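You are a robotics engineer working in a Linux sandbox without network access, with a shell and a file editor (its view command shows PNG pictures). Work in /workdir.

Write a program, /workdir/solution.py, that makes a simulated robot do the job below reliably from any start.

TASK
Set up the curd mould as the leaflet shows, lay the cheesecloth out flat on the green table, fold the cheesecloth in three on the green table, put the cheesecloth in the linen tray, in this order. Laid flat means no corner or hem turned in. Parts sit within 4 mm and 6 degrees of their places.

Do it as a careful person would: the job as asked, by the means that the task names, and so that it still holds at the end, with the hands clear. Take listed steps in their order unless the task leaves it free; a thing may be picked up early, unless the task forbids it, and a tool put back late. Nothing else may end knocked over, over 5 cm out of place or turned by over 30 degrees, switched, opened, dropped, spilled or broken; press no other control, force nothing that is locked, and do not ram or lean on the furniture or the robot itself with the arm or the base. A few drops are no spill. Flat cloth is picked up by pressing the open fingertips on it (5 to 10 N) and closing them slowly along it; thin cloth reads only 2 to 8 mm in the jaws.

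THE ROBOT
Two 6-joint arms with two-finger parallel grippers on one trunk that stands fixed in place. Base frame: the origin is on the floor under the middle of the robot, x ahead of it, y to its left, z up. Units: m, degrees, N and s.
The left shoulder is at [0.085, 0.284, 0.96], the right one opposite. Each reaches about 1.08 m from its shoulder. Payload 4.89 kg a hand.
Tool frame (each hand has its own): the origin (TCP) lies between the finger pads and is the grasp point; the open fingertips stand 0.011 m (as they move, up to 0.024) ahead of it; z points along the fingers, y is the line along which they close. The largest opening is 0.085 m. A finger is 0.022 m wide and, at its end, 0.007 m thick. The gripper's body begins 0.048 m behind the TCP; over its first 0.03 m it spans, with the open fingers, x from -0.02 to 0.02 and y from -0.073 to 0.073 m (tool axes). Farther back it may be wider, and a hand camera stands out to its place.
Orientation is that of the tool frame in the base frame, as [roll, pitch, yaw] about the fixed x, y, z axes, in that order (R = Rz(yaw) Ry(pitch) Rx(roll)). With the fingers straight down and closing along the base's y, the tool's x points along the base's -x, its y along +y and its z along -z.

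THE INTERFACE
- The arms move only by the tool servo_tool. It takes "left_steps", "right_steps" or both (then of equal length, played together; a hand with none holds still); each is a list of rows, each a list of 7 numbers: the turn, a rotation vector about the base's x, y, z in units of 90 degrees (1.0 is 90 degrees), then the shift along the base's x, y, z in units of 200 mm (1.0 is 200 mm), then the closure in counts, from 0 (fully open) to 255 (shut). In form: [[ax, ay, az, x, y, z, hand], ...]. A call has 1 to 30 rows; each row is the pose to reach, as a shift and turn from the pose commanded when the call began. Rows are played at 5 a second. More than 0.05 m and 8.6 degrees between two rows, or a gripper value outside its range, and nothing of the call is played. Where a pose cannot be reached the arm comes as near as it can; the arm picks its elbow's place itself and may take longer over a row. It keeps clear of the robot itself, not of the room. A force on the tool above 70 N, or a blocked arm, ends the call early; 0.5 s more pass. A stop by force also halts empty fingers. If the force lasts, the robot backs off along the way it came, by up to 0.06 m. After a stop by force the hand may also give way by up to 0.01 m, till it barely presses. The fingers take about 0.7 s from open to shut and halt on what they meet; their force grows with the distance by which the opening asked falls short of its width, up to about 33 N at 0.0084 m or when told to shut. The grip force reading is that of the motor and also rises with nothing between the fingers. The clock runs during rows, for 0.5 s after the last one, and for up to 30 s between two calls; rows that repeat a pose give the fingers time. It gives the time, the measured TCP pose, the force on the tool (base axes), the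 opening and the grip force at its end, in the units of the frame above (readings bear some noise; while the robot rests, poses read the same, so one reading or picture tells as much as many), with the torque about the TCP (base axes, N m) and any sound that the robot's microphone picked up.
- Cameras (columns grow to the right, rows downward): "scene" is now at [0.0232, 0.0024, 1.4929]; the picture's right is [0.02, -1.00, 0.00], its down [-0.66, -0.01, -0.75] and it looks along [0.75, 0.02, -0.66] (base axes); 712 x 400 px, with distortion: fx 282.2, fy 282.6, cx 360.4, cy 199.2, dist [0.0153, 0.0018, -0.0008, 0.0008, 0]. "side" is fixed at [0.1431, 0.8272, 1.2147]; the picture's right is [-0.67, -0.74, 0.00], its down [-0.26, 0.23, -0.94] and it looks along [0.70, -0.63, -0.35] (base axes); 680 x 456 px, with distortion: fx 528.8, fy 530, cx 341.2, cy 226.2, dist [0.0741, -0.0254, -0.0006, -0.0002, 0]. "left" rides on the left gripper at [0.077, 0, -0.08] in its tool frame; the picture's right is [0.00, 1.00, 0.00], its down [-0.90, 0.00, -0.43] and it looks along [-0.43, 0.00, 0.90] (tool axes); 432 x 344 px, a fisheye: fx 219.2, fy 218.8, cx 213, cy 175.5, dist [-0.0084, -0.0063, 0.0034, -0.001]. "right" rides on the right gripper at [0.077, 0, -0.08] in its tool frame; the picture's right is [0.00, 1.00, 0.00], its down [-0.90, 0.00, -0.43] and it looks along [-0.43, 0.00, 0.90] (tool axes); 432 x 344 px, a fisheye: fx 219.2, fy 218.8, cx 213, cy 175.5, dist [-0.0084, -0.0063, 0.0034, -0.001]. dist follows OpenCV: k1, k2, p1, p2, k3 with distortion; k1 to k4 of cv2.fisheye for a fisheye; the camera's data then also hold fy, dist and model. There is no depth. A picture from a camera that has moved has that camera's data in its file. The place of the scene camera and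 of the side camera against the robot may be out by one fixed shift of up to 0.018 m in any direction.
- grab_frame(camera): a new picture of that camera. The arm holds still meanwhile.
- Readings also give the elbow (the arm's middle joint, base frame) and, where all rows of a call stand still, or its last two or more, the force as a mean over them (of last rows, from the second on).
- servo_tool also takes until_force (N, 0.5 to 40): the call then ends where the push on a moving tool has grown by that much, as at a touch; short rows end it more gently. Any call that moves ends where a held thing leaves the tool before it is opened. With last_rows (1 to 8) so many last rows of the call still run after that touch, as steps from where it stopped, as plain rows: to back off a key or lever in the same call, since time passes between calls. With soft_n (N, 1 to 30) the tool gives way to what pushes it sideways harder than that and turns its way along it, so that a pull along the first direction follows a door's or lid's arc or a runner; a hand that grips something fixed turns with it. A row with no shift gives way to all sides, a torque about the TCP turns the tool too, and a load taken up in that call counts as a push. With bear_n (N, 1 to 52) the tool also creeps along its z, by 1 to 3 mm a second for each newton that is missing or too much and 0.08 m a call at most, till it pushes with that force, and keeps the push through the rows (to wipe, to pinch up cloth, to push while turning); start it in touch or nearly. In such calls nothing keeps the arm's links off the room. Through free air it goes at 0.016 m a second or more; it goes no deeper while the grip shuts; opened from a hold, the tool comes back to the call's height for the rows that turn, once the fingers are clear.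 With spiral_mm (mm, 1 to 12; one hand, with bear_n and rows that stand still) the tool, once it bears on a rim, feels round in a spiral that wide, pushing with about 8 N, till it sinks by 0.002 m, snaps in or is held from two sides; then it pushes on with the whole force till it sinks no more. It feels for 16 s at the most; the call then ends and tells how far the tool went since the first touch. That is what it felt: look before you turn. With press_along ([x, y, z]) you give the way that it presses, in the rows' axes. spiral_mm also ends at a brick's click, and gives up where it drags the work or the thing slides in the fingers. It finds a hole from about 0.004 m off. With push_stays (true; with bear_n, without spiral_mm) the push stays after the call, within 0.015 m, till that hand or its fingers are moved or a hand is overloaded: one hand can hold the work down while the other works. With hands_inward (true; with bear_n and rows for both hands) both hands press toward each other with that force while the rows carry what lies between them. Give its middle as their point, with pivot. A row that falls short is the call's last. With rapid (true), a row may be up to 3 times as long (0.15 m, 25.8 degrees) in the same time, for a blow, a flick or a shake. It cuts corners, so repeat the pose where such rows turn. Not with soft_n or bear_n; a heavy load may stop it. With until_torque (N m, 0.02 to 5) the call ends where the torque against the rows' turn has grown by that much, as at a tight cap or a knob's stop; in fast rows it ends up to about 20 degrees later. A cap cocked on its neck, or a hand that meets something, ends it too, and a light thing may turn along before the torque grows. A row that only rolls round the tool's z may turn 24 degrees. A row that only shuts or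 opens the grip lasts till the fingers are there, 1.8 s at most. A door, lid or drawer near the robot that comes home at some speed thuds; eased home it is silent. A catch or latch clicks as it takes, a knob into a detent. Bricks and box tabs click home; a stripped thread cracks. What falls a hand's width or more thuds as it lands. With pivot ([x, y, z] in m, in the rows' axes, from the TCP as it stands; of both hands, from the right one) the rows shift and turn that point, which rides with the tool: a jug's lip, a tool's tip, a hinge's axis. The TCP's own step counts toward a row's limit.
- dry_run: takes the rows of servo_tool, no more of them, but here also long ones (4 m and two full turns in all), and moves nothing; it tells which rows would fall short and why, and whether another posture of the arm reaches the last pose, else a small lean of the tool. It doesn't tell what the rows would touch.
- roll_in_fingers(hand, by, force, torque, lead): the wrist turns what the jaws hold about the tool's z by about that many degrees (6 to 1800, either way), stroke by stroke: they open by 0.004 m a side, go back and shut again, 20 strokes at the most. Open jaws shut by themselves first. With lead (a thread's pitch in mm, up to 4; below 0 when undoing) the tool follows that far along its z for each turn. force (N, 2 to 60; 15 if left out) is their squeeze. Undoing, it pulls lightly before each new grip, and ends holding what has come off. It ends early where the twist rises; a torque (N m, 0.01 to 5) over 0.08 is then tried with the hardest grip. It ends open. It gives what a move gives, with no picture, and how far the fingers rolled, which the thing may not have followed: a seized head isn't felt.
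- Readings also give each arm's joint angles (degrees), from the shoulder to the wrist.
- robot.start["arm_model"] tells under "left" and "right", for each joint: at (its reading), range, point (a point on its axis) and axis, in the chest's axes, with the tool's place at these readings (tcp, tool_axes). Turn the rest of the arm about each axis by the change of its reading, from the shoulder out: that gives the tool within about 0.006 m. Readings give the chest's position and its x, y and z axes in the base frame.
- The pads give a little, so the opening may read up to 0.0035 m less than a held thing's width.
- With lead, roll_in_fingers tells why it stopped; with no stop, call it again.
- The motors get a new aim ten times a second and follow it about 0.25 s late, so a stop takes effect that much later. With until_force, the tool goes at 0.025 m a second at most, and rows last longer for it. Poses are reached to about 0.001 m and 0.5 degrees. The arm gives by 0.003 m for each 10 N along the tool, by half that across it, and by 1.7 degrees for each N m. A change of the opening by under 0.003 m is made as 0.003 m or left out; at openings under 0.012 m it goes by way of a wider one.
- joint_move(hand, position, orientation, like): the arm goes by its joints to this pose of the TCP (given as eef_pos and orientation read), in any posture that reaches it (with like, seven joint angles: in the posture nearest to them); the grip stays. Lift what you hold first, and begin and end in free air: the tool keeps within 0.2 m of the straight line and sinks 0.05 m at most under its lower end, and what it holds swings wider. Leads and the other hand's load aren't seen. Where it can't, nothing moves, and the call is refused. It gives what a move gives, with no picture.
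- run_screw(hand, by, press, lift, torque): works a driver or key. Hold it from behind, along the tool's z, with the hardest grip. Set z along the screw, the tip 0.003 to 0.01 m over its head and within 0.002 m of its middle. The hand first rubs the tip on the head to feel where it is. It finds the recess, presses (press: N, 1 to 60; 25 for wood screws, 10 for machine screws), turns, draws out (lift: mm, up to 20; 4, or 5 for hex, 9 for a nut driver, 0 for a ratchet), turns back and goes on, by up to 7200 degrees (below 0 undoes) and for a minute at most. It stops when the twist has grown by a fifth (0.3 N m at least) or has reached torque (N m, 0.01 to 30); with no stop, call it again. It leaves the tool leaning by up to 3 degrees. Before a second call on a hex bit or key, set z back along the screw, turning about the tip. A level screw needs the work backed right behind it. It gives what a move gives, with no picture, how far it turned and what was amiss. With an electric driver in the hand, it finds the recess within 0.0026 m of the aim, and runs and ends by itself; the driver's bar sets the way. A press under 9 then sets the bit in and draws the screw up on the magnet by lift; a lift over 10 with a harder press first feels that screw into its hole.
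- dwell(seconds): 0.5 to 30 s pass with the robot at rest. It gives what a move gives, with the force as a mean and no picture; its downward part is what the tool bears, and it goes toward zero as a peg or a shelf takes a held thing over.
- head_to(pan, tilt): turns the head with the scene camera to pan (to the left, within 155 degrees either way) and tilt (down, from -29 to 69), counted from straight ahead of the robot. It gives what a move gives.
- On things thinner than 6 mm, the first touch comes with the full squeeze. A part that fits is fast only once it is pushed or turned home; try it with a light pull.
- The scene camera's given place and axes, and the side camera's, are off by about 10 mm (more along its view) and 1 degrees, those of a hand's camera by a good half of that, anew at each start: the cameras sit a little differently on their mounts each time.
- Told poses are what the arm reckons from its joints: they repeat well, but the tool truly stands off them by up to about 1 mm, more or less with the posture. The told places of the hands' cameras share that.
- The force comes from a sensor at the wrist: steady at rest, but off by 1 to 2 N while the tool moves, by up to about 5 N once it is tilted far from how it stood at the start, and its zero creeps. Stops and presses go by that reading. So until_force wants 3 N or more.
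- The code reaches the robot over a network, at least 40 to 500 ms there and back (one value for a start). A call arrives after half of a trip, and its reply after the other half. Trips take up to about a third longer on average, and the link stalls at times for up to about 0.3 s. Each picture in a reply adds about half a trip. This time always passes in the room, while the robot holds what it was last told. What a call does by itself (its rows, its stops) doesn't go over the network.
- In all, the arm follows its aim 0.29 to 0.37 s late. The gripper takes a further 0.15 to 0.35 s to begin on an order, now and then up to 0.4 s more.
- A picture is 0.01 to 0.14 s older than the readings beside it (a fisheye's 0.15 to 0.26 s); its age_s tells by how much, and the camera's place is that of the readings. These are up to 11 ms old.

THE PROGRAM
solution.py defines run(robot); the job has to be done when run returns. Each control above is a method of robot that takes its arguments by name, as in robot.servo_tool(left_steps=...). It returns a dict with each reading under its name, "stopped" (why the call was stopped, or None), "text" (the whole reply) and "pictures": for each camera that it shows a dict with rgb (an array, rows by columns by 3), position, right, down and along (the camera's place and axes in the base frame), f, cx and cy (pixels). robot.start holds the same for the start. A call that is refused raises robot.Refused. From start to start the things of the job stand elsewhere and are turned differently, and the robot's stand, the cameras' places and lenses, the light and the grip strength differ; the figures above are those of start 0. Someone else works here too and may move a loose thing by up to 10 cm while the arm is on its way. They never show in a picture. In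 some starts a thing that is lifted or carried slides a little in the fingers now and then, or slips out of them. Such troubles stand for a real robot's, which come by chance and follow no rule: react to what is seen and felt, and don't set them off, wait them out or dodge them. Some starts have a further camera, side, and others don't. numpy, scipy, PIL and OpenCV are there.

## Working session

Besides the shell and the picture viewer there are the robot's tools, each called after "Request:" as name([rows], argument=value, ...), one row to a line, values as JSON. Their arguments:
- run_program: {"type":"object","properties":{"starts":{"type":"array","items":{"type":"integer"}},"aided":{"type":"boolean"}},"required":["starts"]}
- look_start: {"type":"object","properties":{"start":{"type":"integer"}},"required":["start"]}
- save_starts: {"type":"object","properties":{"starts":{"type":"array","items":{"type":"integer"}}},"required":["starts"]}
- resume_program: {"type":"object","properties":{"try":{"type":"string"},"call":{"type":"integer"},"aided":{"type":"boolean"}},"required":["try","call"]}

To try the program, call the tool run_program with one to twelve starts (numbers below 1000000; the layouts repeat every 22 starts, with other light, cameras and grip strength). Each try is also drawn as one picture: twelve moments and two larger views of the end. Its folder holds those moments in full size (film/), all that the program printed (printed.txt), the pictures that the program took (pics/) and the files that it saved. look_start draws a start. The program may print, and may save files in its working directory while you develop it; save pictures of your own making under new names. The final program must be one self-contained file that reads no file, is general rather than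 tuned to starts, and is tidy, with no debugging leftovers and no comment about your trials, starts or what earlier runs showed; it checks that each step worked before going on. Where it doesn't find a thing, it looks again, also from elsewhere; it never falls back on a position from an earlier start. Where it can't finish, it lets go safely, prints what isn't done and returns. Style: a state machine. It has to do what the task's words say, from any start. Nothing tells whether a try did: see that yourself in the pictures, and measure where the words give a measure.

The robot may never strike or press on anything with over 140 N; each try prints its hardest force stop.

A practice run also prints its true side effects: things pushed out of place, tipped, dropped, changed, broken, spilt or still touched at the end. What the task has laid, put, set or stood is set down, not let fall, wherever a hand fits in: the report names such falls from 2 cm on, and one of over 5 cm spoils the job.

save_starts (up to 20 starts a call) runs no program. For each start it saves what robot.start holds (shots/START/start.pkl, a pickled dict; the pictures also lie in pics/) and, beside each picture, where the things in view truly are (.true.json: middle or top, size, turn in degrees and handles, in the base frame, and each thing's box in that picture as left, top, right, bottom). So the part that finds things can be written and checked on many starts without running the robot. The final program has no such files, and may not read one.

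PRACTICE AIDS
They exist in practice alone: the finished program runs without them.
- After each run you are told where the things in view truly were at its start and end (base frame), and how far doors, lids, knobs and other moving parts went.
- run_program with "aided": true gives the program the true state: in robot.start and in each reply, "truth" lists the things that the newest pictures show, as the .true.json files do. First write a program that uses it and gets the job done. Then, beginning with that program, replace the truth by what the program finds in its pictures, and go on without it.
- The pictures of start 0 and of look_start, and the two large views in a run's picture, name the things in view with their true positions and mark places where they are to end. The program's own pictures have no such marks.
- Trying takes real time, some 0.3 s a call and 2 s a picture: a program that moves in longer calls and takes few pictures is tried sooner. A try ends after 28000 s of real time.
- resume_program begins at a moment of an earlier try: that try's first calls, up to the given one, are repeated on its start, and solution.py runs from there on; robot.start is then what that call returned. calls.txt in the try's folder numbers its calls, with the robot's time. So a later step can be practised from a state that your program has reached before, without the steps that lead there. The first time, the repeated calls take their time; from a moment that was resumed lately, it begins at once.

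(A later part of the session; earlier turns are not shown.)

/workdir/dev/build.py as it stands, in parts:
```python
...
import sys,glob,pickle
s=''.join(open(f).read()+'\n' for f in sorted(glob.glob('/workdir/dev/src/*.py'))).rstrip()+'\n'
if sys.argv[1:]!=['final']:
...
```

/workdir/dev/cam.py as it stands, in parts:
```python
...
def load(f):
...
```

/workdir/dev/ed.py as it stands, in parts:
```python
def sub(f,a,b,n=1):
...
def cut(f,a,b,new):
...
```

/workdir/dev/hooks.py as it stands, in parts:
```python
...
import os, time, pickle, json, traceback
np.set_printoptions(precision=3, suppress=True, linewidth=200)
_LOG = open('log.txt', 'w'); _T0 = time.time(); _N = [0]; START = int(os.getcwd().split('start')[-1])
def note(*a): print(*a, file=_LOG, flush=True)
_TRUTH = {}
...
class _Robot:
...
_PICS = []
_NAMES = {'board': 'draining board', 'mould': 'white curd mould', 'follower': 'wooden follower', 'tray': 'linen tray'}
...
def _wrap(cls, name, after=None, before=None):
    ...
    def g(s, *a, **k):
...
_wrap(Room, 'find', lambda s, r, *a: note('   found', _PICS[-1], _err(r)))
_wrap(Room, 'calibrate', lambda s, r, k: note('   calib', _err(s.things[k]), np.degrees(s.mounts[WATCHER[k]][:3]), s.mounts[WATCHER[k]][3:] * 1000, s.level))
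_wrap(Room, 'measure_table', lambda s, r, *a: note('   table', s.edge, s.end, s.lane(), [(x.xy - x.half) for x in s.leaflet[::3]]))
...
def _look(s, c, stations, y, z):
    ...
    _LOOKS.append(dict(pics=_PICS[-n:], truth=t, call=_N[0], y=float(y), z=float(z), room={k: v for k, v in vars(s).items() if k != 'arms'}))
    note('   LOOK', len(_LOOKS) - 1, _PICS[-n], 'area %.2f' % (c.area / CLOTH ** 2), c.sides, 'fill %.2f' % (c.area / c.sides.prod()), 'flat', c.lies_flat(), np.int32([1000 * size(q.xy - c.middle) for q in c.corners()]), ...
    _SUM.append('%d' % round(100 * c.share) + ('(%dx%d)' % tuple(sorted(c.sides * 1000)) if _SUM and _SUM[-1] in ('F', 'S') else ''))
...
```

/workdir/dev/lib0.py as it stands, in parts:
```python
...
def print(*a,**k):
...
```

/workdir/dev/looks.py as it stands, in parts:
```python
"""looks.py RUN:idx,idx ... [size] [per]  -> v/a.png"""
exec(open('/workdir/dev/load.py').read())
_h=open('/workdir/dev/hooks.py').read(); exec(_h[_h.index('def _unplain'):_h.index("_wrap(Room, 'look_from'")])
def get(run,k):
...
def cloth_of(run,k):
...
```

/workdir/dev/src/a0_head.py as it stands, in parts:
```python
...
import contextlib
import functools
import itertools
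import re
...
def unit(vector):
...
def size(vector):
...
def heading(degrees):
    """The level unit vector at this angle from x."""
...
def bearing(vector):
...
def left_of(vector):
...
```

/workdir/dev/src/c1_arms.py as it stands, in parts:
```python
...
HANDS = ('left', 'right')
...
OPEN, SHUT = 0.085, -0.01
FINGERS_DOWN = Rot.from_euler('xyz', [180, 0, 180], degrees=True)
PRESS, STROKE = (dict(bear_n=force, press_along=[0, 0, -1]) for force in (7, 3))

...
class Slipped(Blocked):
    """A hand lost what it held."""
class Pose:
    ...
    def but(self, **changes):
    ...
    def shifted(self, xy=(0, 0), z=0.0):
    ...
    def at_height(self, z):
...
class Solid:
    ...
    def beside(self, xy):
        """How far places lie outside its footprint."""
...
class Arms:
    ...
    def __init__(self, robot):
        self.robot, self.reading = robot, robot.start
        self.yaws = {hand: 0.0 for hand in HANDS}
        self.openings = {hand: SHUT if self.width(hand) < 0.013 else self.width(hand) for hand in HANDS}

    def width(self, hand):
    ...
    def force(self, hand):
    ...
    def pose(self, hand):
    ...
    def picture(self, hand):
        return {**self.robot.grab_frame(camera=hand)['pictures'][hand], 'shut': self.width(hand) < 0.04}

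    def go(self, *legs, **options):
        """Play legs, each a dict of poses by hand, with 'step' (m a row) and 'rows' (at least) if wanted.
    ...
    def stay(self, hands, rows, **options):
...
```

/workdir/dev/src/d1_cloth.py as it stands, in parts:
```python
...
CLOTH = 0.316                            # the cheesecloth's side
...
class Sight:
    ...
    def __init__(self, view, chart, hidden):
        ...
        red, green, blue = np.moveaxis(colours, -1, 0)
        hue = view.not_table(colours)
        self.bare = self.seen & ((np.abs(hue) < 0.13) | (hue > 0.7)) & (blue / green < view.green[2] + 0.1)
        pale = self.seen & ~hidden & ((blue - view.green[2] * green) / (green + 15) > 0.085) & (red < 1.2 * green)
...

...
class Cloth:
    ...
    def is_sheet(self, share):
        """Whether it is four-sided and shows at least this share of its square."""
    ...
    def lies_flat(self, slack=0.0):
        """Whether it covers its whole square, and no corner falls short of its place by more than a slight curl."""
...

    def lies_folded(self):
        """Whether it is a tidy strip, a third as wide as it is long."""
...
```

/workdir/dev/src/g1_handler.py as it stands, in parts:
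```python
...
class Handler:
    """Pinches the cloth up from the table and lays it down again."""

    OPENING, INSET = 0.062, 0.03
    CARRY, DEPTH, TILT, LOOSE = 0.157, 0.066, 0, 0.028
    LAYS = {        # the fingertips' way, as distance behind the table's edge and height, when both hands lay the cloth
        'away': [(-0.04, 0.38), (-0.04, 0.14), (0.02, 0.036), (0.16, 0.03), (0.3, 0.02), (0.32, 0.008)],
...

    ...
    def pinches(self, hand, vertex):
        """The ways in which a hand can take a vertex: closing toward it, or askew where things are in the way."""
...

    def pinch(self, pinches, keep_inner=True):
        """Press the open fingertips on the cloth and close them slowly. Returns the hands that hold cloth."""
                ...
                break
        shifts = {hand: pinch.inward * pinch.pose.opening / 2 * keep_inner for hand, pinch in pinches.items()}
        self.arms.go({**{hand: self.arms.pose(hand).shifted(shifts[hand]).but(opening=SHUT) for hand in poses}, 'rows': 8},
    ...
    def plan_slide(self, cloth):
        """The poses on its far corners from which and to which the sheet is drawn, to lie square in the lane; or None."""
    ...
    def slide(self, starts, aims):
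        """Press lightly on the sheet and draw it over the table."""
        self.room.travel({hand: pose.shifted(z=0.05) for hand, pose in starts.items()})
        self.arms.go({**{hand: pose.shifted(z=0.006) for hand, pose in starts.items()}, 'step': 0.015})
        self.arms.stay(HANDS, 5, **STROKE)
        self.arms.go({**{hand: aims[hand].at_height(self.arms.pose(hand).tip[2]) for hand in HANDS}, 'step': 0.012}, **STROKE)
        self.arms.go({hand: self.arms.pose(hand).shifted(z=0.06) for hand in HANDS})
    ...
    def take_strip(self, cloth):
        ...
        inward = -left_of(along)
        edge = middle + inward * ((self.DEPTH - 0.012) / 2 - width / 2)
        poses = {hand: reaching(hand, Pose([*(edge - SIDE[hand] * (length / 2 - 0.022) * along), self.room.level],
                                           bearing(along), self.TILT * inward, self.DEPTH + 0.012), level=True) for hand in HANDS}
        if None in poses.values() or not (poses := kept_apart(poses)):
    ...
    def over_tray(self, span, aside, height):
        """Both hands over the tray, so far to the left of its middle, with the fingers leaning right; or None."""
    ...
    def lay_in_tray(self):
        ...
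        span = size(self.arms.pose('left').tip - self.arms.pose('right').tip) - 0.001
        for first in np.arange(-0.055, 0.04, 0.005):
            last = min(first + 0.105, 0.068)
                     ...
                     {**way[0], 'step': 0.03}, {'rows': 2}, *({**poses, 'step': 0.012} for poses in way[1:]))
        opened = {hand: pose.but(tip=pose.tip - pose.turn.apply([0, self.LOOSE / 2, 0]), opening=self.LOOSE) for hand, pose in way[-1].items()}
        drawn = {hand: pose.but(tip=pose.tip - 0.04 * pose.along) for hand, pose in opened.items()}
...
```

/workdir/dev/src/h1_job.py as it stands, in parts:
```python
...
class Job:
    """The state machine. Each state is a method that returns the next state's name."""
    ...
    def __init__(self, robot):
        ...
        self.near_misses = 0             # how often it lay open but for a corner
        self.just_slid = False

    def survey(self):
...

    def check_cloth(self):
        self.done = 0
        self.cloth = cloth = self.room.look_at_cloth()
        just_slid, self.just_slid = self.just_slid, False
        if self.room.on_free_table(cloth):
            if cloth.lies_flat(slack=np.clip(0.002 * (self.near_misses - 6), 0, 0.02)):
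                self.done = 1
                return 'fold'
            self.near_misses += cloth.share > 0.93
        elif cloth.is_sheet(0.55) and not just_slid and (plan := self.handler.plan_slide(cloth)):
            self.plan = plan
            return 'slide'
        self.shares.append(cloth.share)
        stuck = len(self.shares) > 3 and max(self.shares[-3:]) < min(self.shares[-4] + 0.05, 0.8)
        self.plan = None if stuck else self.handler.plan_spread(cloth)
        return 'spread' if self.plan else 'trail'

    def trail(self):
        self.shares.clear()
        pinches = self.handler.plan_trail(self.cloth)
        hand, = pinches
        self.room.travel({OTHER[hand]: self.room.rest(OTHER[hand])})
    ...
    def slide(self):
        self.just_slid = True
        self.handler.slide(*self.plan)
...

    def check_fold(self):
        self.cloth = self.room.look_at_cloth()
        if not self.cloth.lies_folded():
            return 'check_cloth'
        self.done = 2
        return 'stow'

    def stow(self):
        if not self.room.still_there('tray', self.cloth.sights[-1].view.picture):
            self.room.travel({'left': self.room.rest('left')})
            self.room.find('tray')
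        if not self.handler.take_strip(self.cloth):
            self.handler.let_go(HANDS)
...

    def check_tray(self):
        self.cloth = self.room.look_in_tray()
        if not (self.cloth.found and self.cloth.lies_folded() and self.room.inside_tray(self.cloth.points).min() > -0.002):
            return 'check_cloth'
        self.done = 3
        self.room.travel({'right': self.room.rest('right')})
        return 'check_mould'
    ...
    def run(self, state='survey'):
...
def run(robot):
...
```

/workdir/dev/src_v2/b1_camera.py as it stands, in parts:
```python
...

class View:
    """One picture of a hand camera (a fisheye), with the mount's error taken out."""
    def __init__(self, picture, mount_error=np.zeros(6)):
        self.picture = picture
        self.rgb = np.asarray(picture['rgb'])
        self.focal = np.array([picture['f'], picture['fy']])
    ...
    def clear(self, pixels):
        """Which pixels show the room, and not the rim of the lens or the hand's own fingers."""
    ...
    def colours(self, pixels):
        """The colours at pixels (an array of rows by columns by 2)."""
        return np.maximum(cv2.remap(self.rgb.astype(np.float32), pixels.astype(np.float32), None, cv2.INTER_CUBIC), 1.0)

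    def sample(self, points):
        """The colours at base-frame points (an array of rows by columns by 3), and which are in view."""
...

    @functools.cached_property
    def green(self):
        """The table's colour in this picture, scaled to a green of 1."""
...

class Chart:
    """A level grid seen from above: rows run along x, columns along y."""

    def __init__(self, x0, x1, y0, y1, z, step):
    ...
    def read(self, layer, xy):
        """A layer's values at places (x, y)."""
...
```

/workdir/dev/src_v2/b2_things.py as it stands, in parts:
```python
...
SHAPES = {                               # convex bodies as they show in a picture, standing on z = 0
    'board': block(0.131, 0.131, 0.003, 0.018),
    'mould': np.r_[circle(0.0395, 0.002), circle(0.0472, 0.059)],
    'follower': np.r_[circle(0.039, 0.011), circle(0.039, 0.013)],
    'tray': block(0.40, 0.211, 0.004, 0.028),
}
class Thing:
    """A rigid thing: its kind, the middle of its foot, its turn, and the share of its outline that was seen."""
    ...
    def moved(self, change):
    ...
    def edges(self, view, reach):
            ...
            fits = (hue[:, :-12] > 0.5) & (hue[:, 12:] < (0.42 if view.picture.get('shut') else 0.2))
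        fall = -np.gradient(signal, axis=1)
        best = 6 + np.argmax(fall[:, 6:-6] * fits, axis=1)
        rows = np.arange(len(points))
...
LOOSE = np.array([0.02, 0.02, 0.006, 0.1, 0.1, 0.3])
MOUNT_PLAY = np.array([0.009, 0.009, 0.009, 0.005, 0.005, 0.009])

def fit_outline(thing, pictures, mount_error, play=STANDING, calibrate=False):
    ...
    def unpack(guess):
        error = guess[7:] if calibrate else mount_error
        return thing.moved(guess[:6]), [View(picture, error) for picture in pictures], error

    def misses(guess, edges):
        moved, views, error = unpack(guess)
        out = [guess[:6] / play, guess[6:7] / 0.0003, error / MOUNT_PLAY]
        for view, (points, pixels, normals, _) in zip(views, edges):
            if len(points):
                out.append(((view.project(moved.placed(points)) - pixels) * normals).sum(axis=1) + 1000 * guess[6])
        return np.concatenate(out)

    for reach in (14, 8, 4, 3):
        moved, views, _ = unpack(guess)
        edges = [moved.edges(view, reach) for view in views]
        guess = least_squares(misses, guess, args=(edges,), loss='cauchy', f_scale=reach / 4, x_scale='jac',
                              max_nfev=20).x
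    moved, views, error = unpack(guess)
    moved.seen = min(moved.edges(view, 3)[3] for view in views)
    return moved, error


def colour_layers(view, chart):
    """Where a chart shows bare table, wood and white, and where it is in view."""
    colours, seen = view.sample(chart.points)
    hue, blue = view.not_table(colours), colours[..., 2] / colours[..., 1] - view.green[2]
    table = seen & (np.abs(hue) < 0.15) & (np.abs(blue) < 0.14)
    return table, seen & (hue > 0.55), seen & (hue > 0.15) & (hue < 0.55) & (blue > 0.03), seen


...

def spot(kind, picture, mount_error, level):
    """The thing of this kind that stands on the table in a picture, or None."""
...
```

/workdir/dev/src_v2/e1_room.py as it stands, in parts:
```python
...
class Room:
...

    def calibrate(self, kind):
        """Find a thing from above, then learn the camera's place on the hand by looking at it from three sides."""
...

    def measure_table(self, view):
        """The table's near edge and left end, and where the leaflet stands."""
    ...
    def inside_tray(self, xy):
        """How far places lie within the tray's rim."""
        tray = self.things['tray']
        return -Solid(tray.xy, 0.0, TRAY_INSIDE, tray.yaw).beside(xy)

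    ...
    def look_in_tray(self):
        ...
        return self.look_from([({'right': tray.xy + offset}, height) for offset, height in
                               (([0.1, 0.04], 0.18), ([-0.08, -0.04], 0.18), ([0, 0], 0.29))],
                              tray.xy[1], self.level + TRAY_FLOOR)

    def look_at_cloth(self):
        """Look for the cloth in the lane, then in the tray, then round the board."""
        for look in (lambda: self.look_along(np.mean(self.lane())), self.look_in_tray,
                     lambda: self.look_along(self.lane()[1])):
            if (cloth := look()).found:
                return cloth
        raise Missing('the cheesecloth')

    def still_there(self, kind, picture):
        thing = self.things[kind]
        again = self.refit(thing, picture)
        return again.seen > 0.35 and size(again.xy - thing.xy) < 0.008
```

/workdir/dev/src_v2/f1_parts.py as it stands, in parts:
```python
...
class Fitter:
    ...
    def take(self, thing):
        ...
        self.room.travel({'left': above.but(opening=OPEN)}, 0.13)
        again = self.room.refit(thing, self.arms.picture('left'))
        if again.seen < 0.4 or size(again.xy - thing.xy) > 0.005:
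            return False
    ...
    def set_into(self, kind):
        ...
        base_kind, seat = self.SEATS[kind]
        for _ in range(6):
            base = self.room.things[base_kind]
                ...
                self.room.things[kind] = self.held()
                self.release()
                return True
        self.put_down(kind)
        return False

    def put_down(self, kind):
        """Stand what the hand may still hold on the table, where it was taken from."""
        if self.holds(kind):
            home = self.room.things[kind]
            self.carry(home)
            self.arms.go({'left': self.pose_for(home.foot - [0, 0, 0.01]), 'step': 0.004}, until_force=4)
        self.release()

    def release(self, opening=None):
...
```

```bash
cd /workdir; cat > /tmp/e.py <<'E'
exec(open('/workdir/dev/ed.py').read())
sub('b1_camera.py','class View:','''GREEN = np.array([0.67, 1.0, 0.73])      # the table's colour in white light, scaled to a green of 1


def table_tint(rgb):
    """The commonest greenish colour of a picture, scaled to a green of 1."""
    rgb = np.asarray(rgb, float)[::3, ::3].reshape(-1, 3)
    tints = (rgb / np.maximum(rgb[:, 1:2], 1))[(rgb[:, 1] > 30) & (rgb[:, 1] < 250)]
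    tints = tints[(tints[:, 0] < 1.0) & (tints[:, 2] < 1.1) & (tints[:, 0] + tints[:, 2] < 1.65)]
    if len(tints) < 200:
        return GREEN
    counts = np.histogram2d(tints[:, 0], tints[:, 2], bins=55, range=[[0, 1.1], [0, 1.1]])[0]
    peak = 0.01 + 0.02 * np.array(np.unravel_index(np.argmax(ndimage.gaussian_filter(counts, 1.0)), counts.shape))
    return np.median(tints[size(tints[:, ::2] - peak) < 0.09], axis=0)


def balanced(rgb, tint):
    """A picture without its colour cast, given the table's tint in it. What is burnt out stays white."""
    return np.where(np.asarray(rgb) > 252, 255, np.minimum(rgb * GREEN / tint, 255)).astype(np.float32)


def not_table(colours):
    """Red beyond the table's share of it, over green: 0 on the table in sun or shade, 0.3 on white, more on wood."""
    return (colours[..., 0] - GREEN[0] * colours[..., 1]) / (colours[..., 1] + 8)


class View:''')
cut('b1_camera.py','''
    @functools.cached_property''','''

class Chart''','')
sub('b1_camera.py',"self.rgb = np.asarray(picture['rgb'])","self.rgb = picture['rgb']")
sub('b1_camera.py',"self.rgb.astype(np.float32)","self.rgb")
sub('a0_head.py','import functools\n','')
import glob
for f in glob.glob('/workdir/dev/src/*.py'):
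    s=open(f).read(); open(f,'w').write(s.replace('view.not_table(','not_table(').replace('view.green[','GREEN['))
sub('c1_arms.py','''        return {**self.robot.grab_frame(camera=hand)['pictures'][hand], 'shut': self.width(hand) < 0.04}
''','''        picture = self.robot.grab_frame(camera=hand)['pictures'][hand]
        self.tints[hand].append(table_tint(picture['rgb']))
        return {**picture, 'rgb': balanced(picture['rgb'], np.median(self.tints[hand], axis=0)), 'shut': self.width(hand) < 0.04}
''')
sub('c1_arms.py','''        self.yaws = {hand: 0.0 for hand in HANDS}
''','''        self.tints = {hand: [] for hand in HANDS}
        self.yaws = {hand: 0.0 for hand in HANDS}
''')
sub('c1_arms.py','for force in (7, 3))','for force in (7, 4))')
sub('d1_cloth.py','(hue > 0.7)','(hue > 0.56)')
cut('d1_cloth.py','    def lies_folded(self):',None,'''    def lies_folded(self, fill):
        """Whether it is a strip a third as wide as it is long, which fills this share of the box round it."""
        return (0.28 < self.sides.min() / CLOTH < 0.405 and abs(self.sides.max() - CLOTH) < 0.035
                and 0.27 < self.share < 0.39 and self.area > fill * self.sides.prod())
''')
cut('e1_room.py','    def look_at_cloth(self):',None,'''    def look_at_cloth(self):
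        """Look for the cloth in the lane, then in the tray, then round the board."""
        cloth = self.look_along(np.mean(self.lane()))
        if not cloth.found or self.inside_tray(cloth.middle) > 0:
            cloth = self.look_in_tray()
        if not cloth.found:
            cloth = self.look_along(self.lane()[1])
        if not cloth.found:
            raise Missing('the cheesecloth')
        return cloth
''')
sub('e1_room.py','''        tray = self.things['tray']
        return self.look_from(''','''        tray = self.things['tray']
        cloth = self.look_from(''')
sub('e1_room.py','''                              tray.xy[1], self.level + TRAY_FLOOR)
''','''                               tray.xy[1], self.level + TRAY_FLOOR)
        if (again := self.refit(tray, cloth.sights[-1].view.picture)).seen > 0.6:
            self.things['tray'] = again
        return cloth
''')
sub('e1_room.py','''                               (([0.1, 0.04]''','''                                (([0.1, 0.04]''')
cut('g1_handler.py','    def pinch(self, pinches','        shifts =','''    def bear_on(self, poses, push):
        """Bring the hands down on the cloth till each of them bears."""
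        self.room.travel({hand: pose.shifted(z=0.07) for hand, pose in poses.items()})
        self.arms.go({**{hand: pose.shifted(z=0.008) for hand, pose in poses.items()}, 'step': 0.02})
        for _ in range(4):
            self.arms.stay(poses, 5, **push)
            if all(self.arms.force(hand)[2] > 0.55 * push['bear_n'] for hand in poses):
                break

    def pinch(self, pinches, keep_inner=True):
        """Press the open fingertips on the cloth and close them slowly. Returns the hands that hold cloth."""
        poses = {hand: pinch.pose for hand, pinch in pinches.items()}
        self.bear_on(poses, PRESS)
''')
cut('g1_handler.py','''        self.room.travel({hand: pose.shifted(z=0.05) for hand, pose in starts.items()})''','''        self.arms.go({**{hand: aims[hand]''','''        self.bear_on(starts, STROKE)
''')
sub('g1_handler.py','''    CARRY, DEPTH, TILT, LOOSE = 0.157, 0.066, 0, 0.028
''','''    CARRY = 0.157                        # how far the pinched ridge travels in the fold
''')
sub('g1_handler.py','''        edge = middle + inward * ((self.DEPTH - 0.012) / 2 - width / 2)
''','''        edge = middle + inward * (0.03 - width / 2)
''')
sub('g1_handler.py',"bearing(along), self.TILT * inward, self.DEPTH + 0.012)","bearing(along), opening=0.084)")
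sub('g1_handler.py',"pose.turn.apply([0, self.LOOSE / 2, 0]), opening=self.LOOSE)","pose.turn.apply([0, 0.014, 0]), opening=0.028)")
sub('g1_handler.py',"np.arange(-0.055, 0.04, 0.005)","np.arange(-0.065, 0.04, 0.005)")
sub('h1_job.py','        self.just_slid = False\n','        self.slides = 0                  # how often it was slid since it was last laid\n')
cut('h1_job.py','    def check_cloth(self):','        self.shares.append','''    def check_cloth(self):
        self.done = 0
        self.cloth = self.room.look_at_cloth()
        return 'choose_move'

    def choose_move(self):
        cloth = self.cloth
        if self.room.on_free_table(cloth):
            if cloth.lies_flat(slack=np.clip(0.002 * (self.near_misses - 6), 0, 0.02)):
                self.done = 1
                return 'fold'
            self.near_misses += cloth.share > 0.93
        elif self.slides < 2 and cloth.is_sheet(0.9 if self.slides else 0.55) and (plan := self.handler.plan_slide(cloth)):
            self.plan = plan
            return 'slide'
        self.slides = 0
''')
sub('h1_job.py','self.just_slid = True','self.slides += 1')
sub('h1_job.py','''        self.shares.clear()
        return 'check_fold' if''','''        self.shares.clear()
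        self.slides = 0
        return 'check_fold' if''')
cut('h1_job.py','    def check_fold(self):','        if not self.handler.take_strip','''    def check_fold(self):
        self.done = 0
        self.cloth = self.room.look_at_cloth()
        if not self.cloth.lies_folded(fill=0.86):
            return 'choose_move'
        self.done = 2
        return 'stow'

    def stow(self):
        self.room.travel({'left': self.room.rest('left')})
        self.room.find('tray')
''')
cut('h1_job.py','    def check_tray(self):','        self.done = 3','''    def check_tray(self):
        self.cloth = cloth = self.room.look_in_tray()
        if not (cloth.found and cloth.lies_folded(fill=0.78) and np.percentile(self.room.inside_tray(cloth.points), 1) > -0.003):
            self.done = 0
            return 'choose_move' if cloth.found else 'check_cloth'
''')
h=open('/workdir/dev/hooks.py').read().replace('c.lies_folded()','c.lies_folded(0.86)'); open('/workdir/dev/hooks.py','w').write(h)
s=open('/workdir/dev/load.py').read()
s=s.replace("np.set_printoptions","_load=load\ndef load(f):\n    d=_load(f); d['rgb']=balanced(d['rgb'],table_tint(d['rgb'])); return d\nnp.set_printoptions",1); open('/workdir/dev/load.py','w').write(s)
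E
python /tmp/e.py; python dev/build.py final; grep -n 'green\b' solution.py | head; cat > /tmp/t.py <<'E'
exec(open('/workdir/dev/looks.py').read().split("if __name__")[0])
G=np.array([table_tint(_load(f)['rgb']) for f in glob.glob('shots/*/pics/000_left.png')+glob.glob('shots/*/pics/000_right.png')]); print(np.percentile(G,[0,2,50,98,100],axis=0).T)
for n in ('023','025','028','030'):
    p=load(f'runs/036_start80/pics/{n}_left.png'); print([(k,[g.xy for g in guesses(k,View(p),0.74)]) for k in ('board','mould','follower')])
for d in sorted(glob.glob('runs/036_start*')):
    for l in open(d+'/log.txt'):
        if l.startswith('TRIAL'):
            k=int(l.split()[1]); run=d[5:]; o=[run[9:],k]
            for j in (k-1,k):
                L,room,c=cloth_of(run,j); o+=['|',np.int32(np.sort(c.sides)*1000),'%.2f/%.2f fill %.2f'%(c.share,L['truth']['lies_open'],c.area/c.sides.prod()),c.lies_folded(0.86 if j<k else 0.78)]
            print(*o,'in %.3f'%np.percentile(room.inside_tray(c.points),1))
E
python /tmp/t.py
```

```text
42:GREEN = np.array([0.67, 1.0, 0.73])      # the table's colour in white light, scaled to a green of 1
46:    """The commonest greenish colour of a picture, scaled to a green of 1."""
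63:    """Red beyond the table's share of it, over green: 0 on the table in sun or shade, 0.3 on white, more on wood."""
248:    """The likeliest places of a thing: its colour within its footprint, and green table all round."""
529:        red, green, blue = np.moveaxis(colours, -1, 0)
531:        self.bare = self.seen & ((np.abs(hue) < 0.13) | (hue > 0.56)) & (blue / green < GREEN[2] + 0.1)
532:        pale = self.seen & ~hidden & ((blue - GREEN[2] * green) / (green + 15) > 0.085) & (red < 1.2 * green)
[[0.48 0.62 0.66 0.71 0.72]
 [1.   1.   1.   1.   1.  ]
 [0.67 0.69 0.74 0.79 0.86]]
[('board', [array([0.73, 0.25])]), ('mould', [array([0.89, 0.38]), array([ 0.88, -0.03]), array([0.87, 0.08])]), ('follower', [array([0.66, 0.42]), array([0.69, 0.27]), array([0.77, 0.23])])]
[('board', [array([0.73, 0.25]), array([0.52, 0.15])]), ('mould', [array([0.89, 0.37]), array([0.83, 0.08])]), ('follower', [array([0.66, 0.42]), array([0.69, 0.27]), array([0.77, 0.23])])]
[('board', [array([0.73, 0.25]), array([ 0.7, -0.3])]), ('mould', [array([0.88, 0.37]), array([0.9, 0.4]), array([0.87, 0.07])]), ('follower', [array([0.66, 0.42]), array([0.77, 0.23]), array([0.75, 0.29])])]
[('board', [array([0.73, 0.25])]), ('mould', [array([0.89, 0.37]), array([ 0.87, -0.04]), array([0.88, 0.09])]), ('follower', [array([0.67, 0.42]), array([0.69, 0.27]), array([0.77, 0.23])])]
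20 11 | [119 325] 0.33/0.34 fill 0.84 False | [167 331] 0.41/0.41 fill 0.74 False in -0.000
20 24 | [111 323] 0.33/0.34 fill 0.91 True | [ 92 332] 0.28/0.29 fill 0.90 True in 0.021
21 11 | [103 324] 0.32/0.32 fill 0.94 True | [127 326] 0.37/0.37 fill 0.89 True in 0.016
21 20 | [118 322] 0.34/0.36 fill 0.88 True | [122 334] 0.35/0.35 fill 0.86 True in -0.001
66 15 | [122 323] 0.38/0.39 fill 0.96 True | [120 325] 0.34/0.33 fill 0.87 True in 0.004
67 10 | [119 336] 0.36/0.37 fill 0.88 True | [116 338] 0.33/0.31 fill 0.83 True in -0.013
67 29 | [104 321] 0.33/0.34 fill 0.97 True | [102 326] 0.31/0.30 fill 0.92 True in 0.001
70 23 | [111 322] 0.34/0.37 fill 0.95 True | [101 332] 0.31/0.31 fill 0.91 True in -0.002
73 8 | [102 329] 0.31/0.33 fill 0.93 True | [105 336] 0.32/0.31 fill 0.89 True in 0.004
73 24 | [116 323] 0.33/0.36 fill 0.89 True | [113 331] 0.32/0.31 fill 0.86 True in 0.003
74 9 | [117 325] 0.34/0.36 fill 0.88 True | [136 322] 0.34/0.34 fill 0.76 False in 0.009
76 14 | [122 322] 0.37/0.38 fill 0.93 True | [116 320] 0.33/0.33 fill 0.89 True in 0.006
76 29 | [119 325] 0.37/0.39 fill 0.95 True | [111 330] 0.33/0.32 fill 0.89 True in 0.001
85 11 | [121 322] 0.37/0.39 fill 0.95 True | [176 344] 0.54/0.55 fill 0.88 False in -0.083
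85 39 | [103 321] 0.32/0.33 fill 0.95 True | [118 332] 0.33/0.33 fill 0.84 True in -0.004
```

```bash
cd /workdir; grep -h -o -E '^SUM (m|f|!|in|NOTIN|[-+ ])*' runs/0*/log.txt | sort | uniq -c | sort -rn; grep -l -E 'left the tool' runs/0*/log.txt runs/0*/printed.txt 2>/dev/null | tr '\n' ' '; awk '/== fit_part/{n++} n==2' runs/036_start70/log.txt | cut -c1-170 | head -30
```

```text
     43 SUM m+ in f+ in 
      8 SUM 
      6 SUM m- m+ in f+ in 
      4 SUM m+ in f- f+ in 
      1 SUM m+ in f+ NOTIN f+ in 
      1 SUM m+ in f+ 
      1 SUM m+ NOTIN m+ in f+ in 
      1 SUM m+ NOTIN m+ NOTIN m+ in f+ in 
      1 SUM m+ ! m- m+ in f+ in 
      1 SUM ! ! !
      1 SUM !
runs/007_start49/log.txt runs/007_start5/log.txt runs/007_start71/log.txt runs/008_start0/log.txt runs/008_start2/log.txt runs/011_start0/log.txt runs/012_start0/log.txt runs/013_start0/log.txt runs/017_start0/log.txt runs/021_start0/log.txt runs/024_start12/log.txt runs/024_start13/log.txt runs/024_start15/log.txt runs/024_start17/log.txt runs/024_start18/log.txt runs/024_start19/log.txt runs/024_start22/log.txt runs/024_start31/log.txt runs/034_start44/log.txt runs/034_start45/log.txt runs/034_start57/log.txt runs/034_start61/log.txt runs/034_start62/log.txt runs/036_start66/log.txt runs/036_start81/log.txt runs/021_start0/printed.txt runs/034_start44/printed.txt runs/034_start45/printed.txt runs/034_start57/printed.txt runs/034_start61/printed.txt runs/034_start62/printed.txt runs/036_start66/printed.txt == fit_part
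#50 t=89 r=146 n4  L [0.7459, 0.5378, 0.822] F[0.5, -0.5, 0.1] w0.0853 g0 
   refit 064_left.png follower err [-0.2 -0.3  0.6] tilt 0.0/0 seen 1.00
#52 t=91 r=150 n2  L [0.7452, 0.5385, 0.8213] F[0.4, -0.1, 0.5] w0.0544 g0 
#53 t=94 r=152 n8 until_force L [0.7457, 0.538, 0.7813] F[0.5, -0.1, 0.3] w0.0544 g0 
#54 t=96 r=156 n5  L [0.7457, 0.5378, 0.7817] F[0.2, -0.2, 0.6] w0.0256 g36 
#55 t=97 r=159 n3  L [0.7458, 0.5379, 0.7944] F[0.5, 0.0, -0.4] w0.0256 g0 
#56 t=102 r=167 n17  L [0.8286, 0.3253, 0.8685] F[0.2, 0.0, -0.5] w0.0256 g36 
   refit 072_left.png mould err [ 0.8 -0.2  0.1] tilt 0.0/0 seen 0.96
#58 t=103 r=171 n1  L [0.8283, 0.3251, 0.8629] F[0.5, -0.1, 0.0] w0.0256 g36 
#59 t=105 r=175 n12 until_force L [0.8296, 0.325, 0.8485] F[0.5, -0.1, 1.0] w0.0256 g36 stopped in row 8 (left hand): the force on the tool changed by as much as was aske
#60 t=106 r=178 n3  L [0.8288, 0.325, 0.8688] F[0.5, 0.0, -0.9] w0.0256 g36 
   refit 076_left.png mould err [0.8 0.5 0.1] tilt 0.0/0 seen 0.96
#62 t=108 r=182 n1  L [0.8286, 0.3249, 0.8628] F[0.3, -0.3, -0.3] w0.0256 g36 
#63 t=110 r=186 n12 until_force L [0.8291, 0.3246, 0.8484] F[0.4, 0.0, 1.0] w0.0256 g36 stopped in row 8 (left hand): the force on the tool changed by as much as was aske
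#64 t=112 r=188 n3  L [0.829, 0.3248, 0.8686] F[0.5, 0.3, -1.0] w0.0256 g35 
   refit 081_left.png mould err [0.8 0.5 0.1] tilt 0.0/0 seen 0.96
#66 t=113 r=191 n1  L [0.8286, 0.3258, 0.8632] F[0.1, -0.3, -0.5] w0.0256 g36 
#67 t=115 r=195 n12 until_force L [0.8293, 0.3247, 0.8485] F[0.1, -0.3, 0.9] w0.0256 g36 stopped in row 7 (left hand): the force on the tool changed by as much as was ask
#68 t=116 r=198 n3  L [0.8291, 0.325, 0.8691] F[0.5, -0.4, -0.7] w0.0256 g36 
   refit 086_left.png mould err [0.7 0.4 0.1] tilt 0.0/0 seen 0.96
#70 t=118 r=202 n1  L [0.8279, 0.3258, 0.8626] F[0.6, 0.0, -0.5] w0.0256 g36 
#71 t=120 r=206 n12 until_force L [0.8294, 0.325, 0.8487] F[0.4, -0.5, 0.5] w0.0256 g36 stopped in row 7 (left hand): the force on the tool changed by as much as was aske
#72 t=121 r=208 n3  L [0.8282, 0.325, 0.8687] F[0.5, 0.4, -0.9] w0.0256 g36 
   refit 091_left.png mould err [0.9 0.5 0.1] tilt 0.0/0 seen 0.96
#74 t=123 r=212 n1  L [0.8293, 0.3249, 0.8625] F[0.4, 0.0, -0.1] w0.0256 g36 
#75 t=125 r=217 n12 until_force L [0.8296, 0.3248, 0.8487] F[0.8, -0.5, 0.6] w0.0256 g36 stopped in row 7 (left hand): the force on the tool changed by as much as was ask
#76 t=126 r=219 n3  L [0.8281, 0.3251, 0.8686] F[0.6, -0.2, -0.9] w0.0256 g35 
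   refit 095_left.png mould err [0.7 0.4 0.1] tilt 0.0/0 seen 0.96
#78 t=128 r=225 n1  L [0.8293, 0.3253, 0.8631] F[0.5, -0.6, -0.1] w0.0256 g36 
```

```bash
cd /workdir; for r in 007_start49 007_start5 007_start71 008_start0 008_start2 021_start0 024_start12 024_start13; do echo $r; grep -h -m1 'left the tool' runs/$r/log.txt | cut -c1-170; done; grep -A22 -m1 'left the tool' runs/034_start45/log.txt | grep -v '^#' | cut -c1-150
```

```text
007_start49
#5 play t=8.4 real=9 right [0.6602, -0.0419, 0.7705] F[0.5, -0.1, -0.3] w0.0000 gf18 stopped in row 2 (right hand): the held thing left the tool; the commanded pose is no
007_start5
#10 play t=18.7 real=34 right [0.8178, -0.0793, 0.7706] F[0.2, -0.3, -0.6] w0.0000 gf17 stopped in row 2 (right hand): the held thing left the tool; the commanded pose is
007_start71
#12 play t=21.2 real=34 right [0.8181, -0.0791, 0.7732] F[-0.2, 0.1, -0.5] w0.0000 gf17 stopped in row 2 (right hand): the held thing left the tool; the commanded pose is
008_start0
#25 play t=32.3 real=67 left [0.7869, 0.362, 0.8698] F[-0.2, -0.6, 1.1] w0.0000 gf24 stopped in row 4 (left hand): the held thing left the tool; the commanded pose is now
008_start2
#22 play t=36.5 real=72 left [0.8124, 0.5263, 0.8539] F[-0.4, 0.2, -0.2] w0.0000 gf23 stopped in row 3 (left hand): the held thing left the tool; the commanded pose is no
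021_start0
#55 t=99 r=205 n17  L [0.7426, 0.3688, 0.8492] F[-0.5, -0.2, 0.5] w0.0000 g24 stopped in row 10 (left hand): the held thing left the tool; the commanded pose is now the m
024_start12
#116 t=223 r=597 n4  L [0.8456, 0.0306, 0.7818] F[0.6, 0.5, 0.6] w0.0000 g0 R [0.8449, -0.2038, 0.7812] F[-0.3, 0.1, 0.7] w0.0000 g13 stopped in row 4 (left hand): the he
024_start13
#43 t=84 r=145 n14  L [0.8014, 0.2168, 0.8412] F[0.0, -0.2, 0.1] w0.0000 g17 stopped in row 9 (left hand): the held thing left the tool; the commanded pose is now the mea
== recover
== check_mould
   refit 058_left.png board err [ 1.2  0.3 -0. ] tilt 0.0/0 seen 1.00
   refit 058_left.png mould err [ -39.6 -164.8   18. ] tilt 0.0/0 seen 0.14
   found 063_left.png mould err [ 1.6  1.  -0. ] tilt 0.0/0 seen 1.00
== fit_part
   refit 065_left.png mould err [-82.3 -81.1  -0. ] tilt 0.0/0 seen 0.00
== check_mould
   refit 068_left.png board err [ 1.2  0.5 -0. ] tilt 0.0/0 seen 1.00
   refit 068_left.png mould err [ -65.6 -259.8   18. ] tilt 0.0/0 seen 0.33
   found 073_left.png mould err [ 1.4  0.9 -0. ] tilt 0.0/0 seen 1.00
== fit_part
```

```bash
cd /workdir; cat > /tmp/e.py <<'E'
exec(open('/workdir/dev/ed.py').read())
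sub('b2_things.py','''        fall = -np.gradient(signal, axis=1)
''','''            if self.kind == 'follower' and view.picture.get('propped'):
                darker = (hue[:, :-12] > 0.5) & (colours[:, 12:, 1] > 1.4 * colours[:, :-12, 1])
                over_table = fits.any(axis=1, keepdims=True)
                signal, fits = np.where(over_table, signal, -colours[..., 1]), np.where(over_table, fits, darker)
        fall = -np.gradient(signal, axis=1)
''')
sub('b2_things.py','''MOUNT_PLAY''','''FREE = np.array([0.05, 0.05, 0.03, 0.5, 0.5, 0.3])
MOUNT_PLAY''')
sub('b2_things.py','''def spot(kind''','''def guess_propped(kind, view, board):
    """The likeliest place of a part that lies on or against the board: the mould is white, the follower dark wood."""
    x, y, level = board.foot
    chart = Chart(x - 0.2, x + 0.2, y - 0.2, y + 0.2, level + 0.015 + SHAPES[kind][:, 2].mean(), 0.004)
    table, wood, white, _ = colour_layers(view, chart)
    light = view.sample(chart.points)[0][..., 1]
    own = (white if kind == 'mould' else wood & (light < 0.8 * np.median(light[table]))).astype(float)
    score = ndimage.gaussian_filter(own, 0.025 / chart.step) - ndimage.gaussian_filter(own, 0.045 / chart.step)
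    score[size(chart.xy - board.xy) > 0.15] = -1
    return Thing(kind, [*chart.xy[np.unravel_index(np.argmax(score), score.shape)], level + 0.015])


def spot(kind''')
cut('e1_room.py','    def calibrate(self, kind):','    def measure_table','''    def pictures_round(self, hand, xy, height, ahead):
        """Pictures of a place from three sides."""
        pictures = []
        for yaw in (-85, 0, 85):
            self.travel({hand: self.hover(hand, xy + ahead * heading(yaw), height, yaw)}, height)
            pictures.append(self.arms.picture(hand))
        return pictures

    def calibrate(self, kind):
        """Find a thing from above, then learn the camera's place on the hand by looking at it from three sides."""
        hand = WATCHER[kind]
        height, ahead = (0.12, 0.025) if kind == 'board' else (0.24, 0.0)
        for lookout in LOOKOUTS[hand]:
            self.travel({hand: self.hover(hand, lookout, 0.31)})
            overview = self.arms.picture(hand)
            for guess in guesses(kind, View(overview), self.level, count=1):
                pictures = [overview, *self.pictures_round(hand, guess.xy, height, ahead)]
                thing, error = fit_outline(guess, pictures, np.zeros(6), calibrate=True)
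                if thing.seen > 0.45:
                    self.things[kind], self.mounts[hand] = thing, error
                    return View(overview, error)
        raise Missing('the ' + kind)

''')
sub('e1_room.py','''                return thing
        raise Missing('the ' + kind)

''','''                return thing
        if kind in ('mould', 'follower'):
            return self.find_propped(kind)
        raise Missing('the ' + kind)

    def find_propped(self, kind):
        """Look from several sides for a part that lies on or against the board."""
        board, mount = self.things['board'], self.mounts['left']
        self.travel({'left': self.hover('left', board.xy + [0.03, 0], 0.24)})
        guess = guess_propped(kind, self.view('left'), board)
        pictures = [{**picture, 'propped': True} for picture in self.pictures_round('left', guess.xy, 0.15, 0.03)]
        outward = unit(guess.xy - board.xy)
        tips = [guess.moved(np.r_[shift * outward, rise, tilt * left_of(outward), 0])
                for shift, rise, tilt in ((0, 0, 0), (0, 0.01, 0), (-0.008, 0, 0.3), (0, 0.02, 0.6))]
        thing = max((fit_outline(tip, pictures, mount, FREE)[0] for tip in tips), key=lambda fit: fit.seen)
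        if thing.seen < 0.45 or thing.tilt > 50:
            raise Missing('the ' + kind)
        self.things[kind] = thing
        return thing

    def free_spot(self, kind):
        """The place on the table, left of the lane, with room for a part that is nearest to where it was."""
        places = Chart(self.edge + 0.07, self.edge + 0.33, self.lane()[1] + 0.05, self.end - 0.08, self.level, 0.01).xy.reshape(-1, 2)
        gaps = np.min([solid.beside(places) for solid in self.solids([kind])], axis=0)
        return np.r_[places[np.argmax(10 * np.minimum(gaps, 0.065) - size(places - self.things[kind].xy))], self.level]

''')
sub('f1_parts.py','''        again = self.room.refit(thing, self.arms.picture('left'))
        if again.seen < 0.4''','''        again = self.room.refit(thing, {**self.arms.picture('left'), 'propped': thing.tilt > 2})
        if again.seen < 0.4''')
sub('f1_parts.py','for _ in range(6):',"for _ in range(5 if kind == 'mould' else 2):")
cut('f1_parts.py','    def put_down(','        self.release()\n\n    def release','''    def put_down(self, kind):
        """Stand what the hand may still hold on a free spot of the table."""
        if self.holds(kind):
            spot = Thing(kind, self.room.free_spot(kind))
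            self.carry(spot)
            self.arms.go({'left': self.pose_for(spot.foot - [0, 0, 0.015]), 'step': 0.004}, until_force=4)
            self.room.things[kind] = spot
''')
cut('g1_handler.py','        for first in np.arange','        opened = {hand: pose.but(tip=pose.tip - pose.turn','''        for first, low in itertools.product(np.arange(-0.06, 0.04, 0.005), (0.018, 0.024, 0.03)):
            last = np.clip(0.052, first + 0.06, first + 0.088)
            way = [self.over_tray(span, first + share * (last - first), height)
                   for share, height in ((0, 0.135), (0, 0.09), (0.5, 0.062), (1, low))]
            if None not in way:
                break
        else:
            raise Missing('a way to reach the tray')
        self.arms.go({**{hand: self.arms.pose(hand).at_height(self.room.level + 0.15) for hand in HANDS}, 'step': 0.025},
                     {**way[0], 'step': 0.03}, {'rows': 2}, *({**poses, 'step': 0.012} for poses in way[1:]))
''')
h=open('/workdir/dev/hooks.py').read().replace("_wrap(Room, 'calibrate'","_wrap(Room, 'find_propped', lambda s, r, *a: _SUM.append('propped'))\n_wrap(Room, 'calibrate'"); open('/workdir/dev/hooks.py','w').write(h)
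E
python /tmp/e.py; cat > dev/x9.py <<'E'
_R = np.random.default_rng(START); _carry = Fitter.carry; _left = {'mould': 2, 'follower': 2}
def carry(self, base):
    _carry(self, base)
    thing = self.held(); k = thing.kind
    if _left[k] and base.kind != k and (k == 'mould' or START % 2 == 0 or _left[k] < 2 or True):
        _left[k] -= 1
        way = unit(self.room.things[k].xy - base.xy); way = heading(bearing(way) + _R.uniform(-40, 40))
        r = _R.uniform(0.012, 0.1) if k == 'mould' else _R.uniform(0.045, 0.11)
        self.arms.go({'left': self.arms.pose('left').shifted(way * r)})
        self.arms.go({'left': self.arms.pose('left').but(opening=self.arms.width('left') + 0.012), 'rows': 3}, {'rows': 3})
        self.arms.picture('left'); t = _TRUTH[_NAMES[k]]
        _SUM.append('DROP(%s r%d z%d t%s)' % (k[0], r * 1000, 1000 * t['centre'][2] - 740, t['tilt'])); note(_SUM[-1], _PICS[-1], t)
        self.arms.openings['left'] = SHUT
        raise Slipped('test')
Fitter.carry = carry
Job.check_cloth = lambda job: 'finish'
E
python dev/build.py x9.py; cat > /tmp/t.py <<'E'
exec(open('/workdir/dev/looks.py').read().split("if __name__")[0])
for s in (20,21,66,67,74,81):
    L,room=get('036_start%d'%s,0); H=Handler.__new__(Handler); H.room=room
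    for first, low in itertools.product(np.arange(-0.06, 0.04, 0.005), (0.018, 0.024, 0.03)):
        last = np.clip(0.052, first + 0.06, first + 0.088)
        way = [H.over_tray(0.278, first + share * (last - first), height) for share, height in ((0, 0.135), (0, 0.09), (0.5, 0.062), (1, low))]
        if None not in way: print(s,room.things['tray'].xy,'%.3f %.3f'%(first,last),low,[int(size(p.lean)) for w in way for p in w.values()]); break
E
python /tmp/t.py
```

```text
20 [ 0.82 -0.35] -0.060 0.028 0.018 [38, 30, 38, 30, 30, 29, 30, 29]
21 [ 0.83 -0.29] -0.060 0.028 0.018 [30, 29, 30, 29, 30, 29, 30, 29]
66 [ 0.82 -0.3 ] -0.060 0.028 0.018 [29, 30, 29, 30, 29, 29, 29, 29]
67 [ 0.82 -0.45] -0.010 0.052 0.018 [53, 30, 55, 30, 42, 30, 34, 30]
74 [ 0.82 -0.15] -0.060 0.028 0.018 [31, 29, 30, 29, 31, 29, 32, 30]
81 [ 0.82 -0.4 ] -0.060 0.028 0.018 [51, 30, 53, 30, 38, 30, 30, 29]
```

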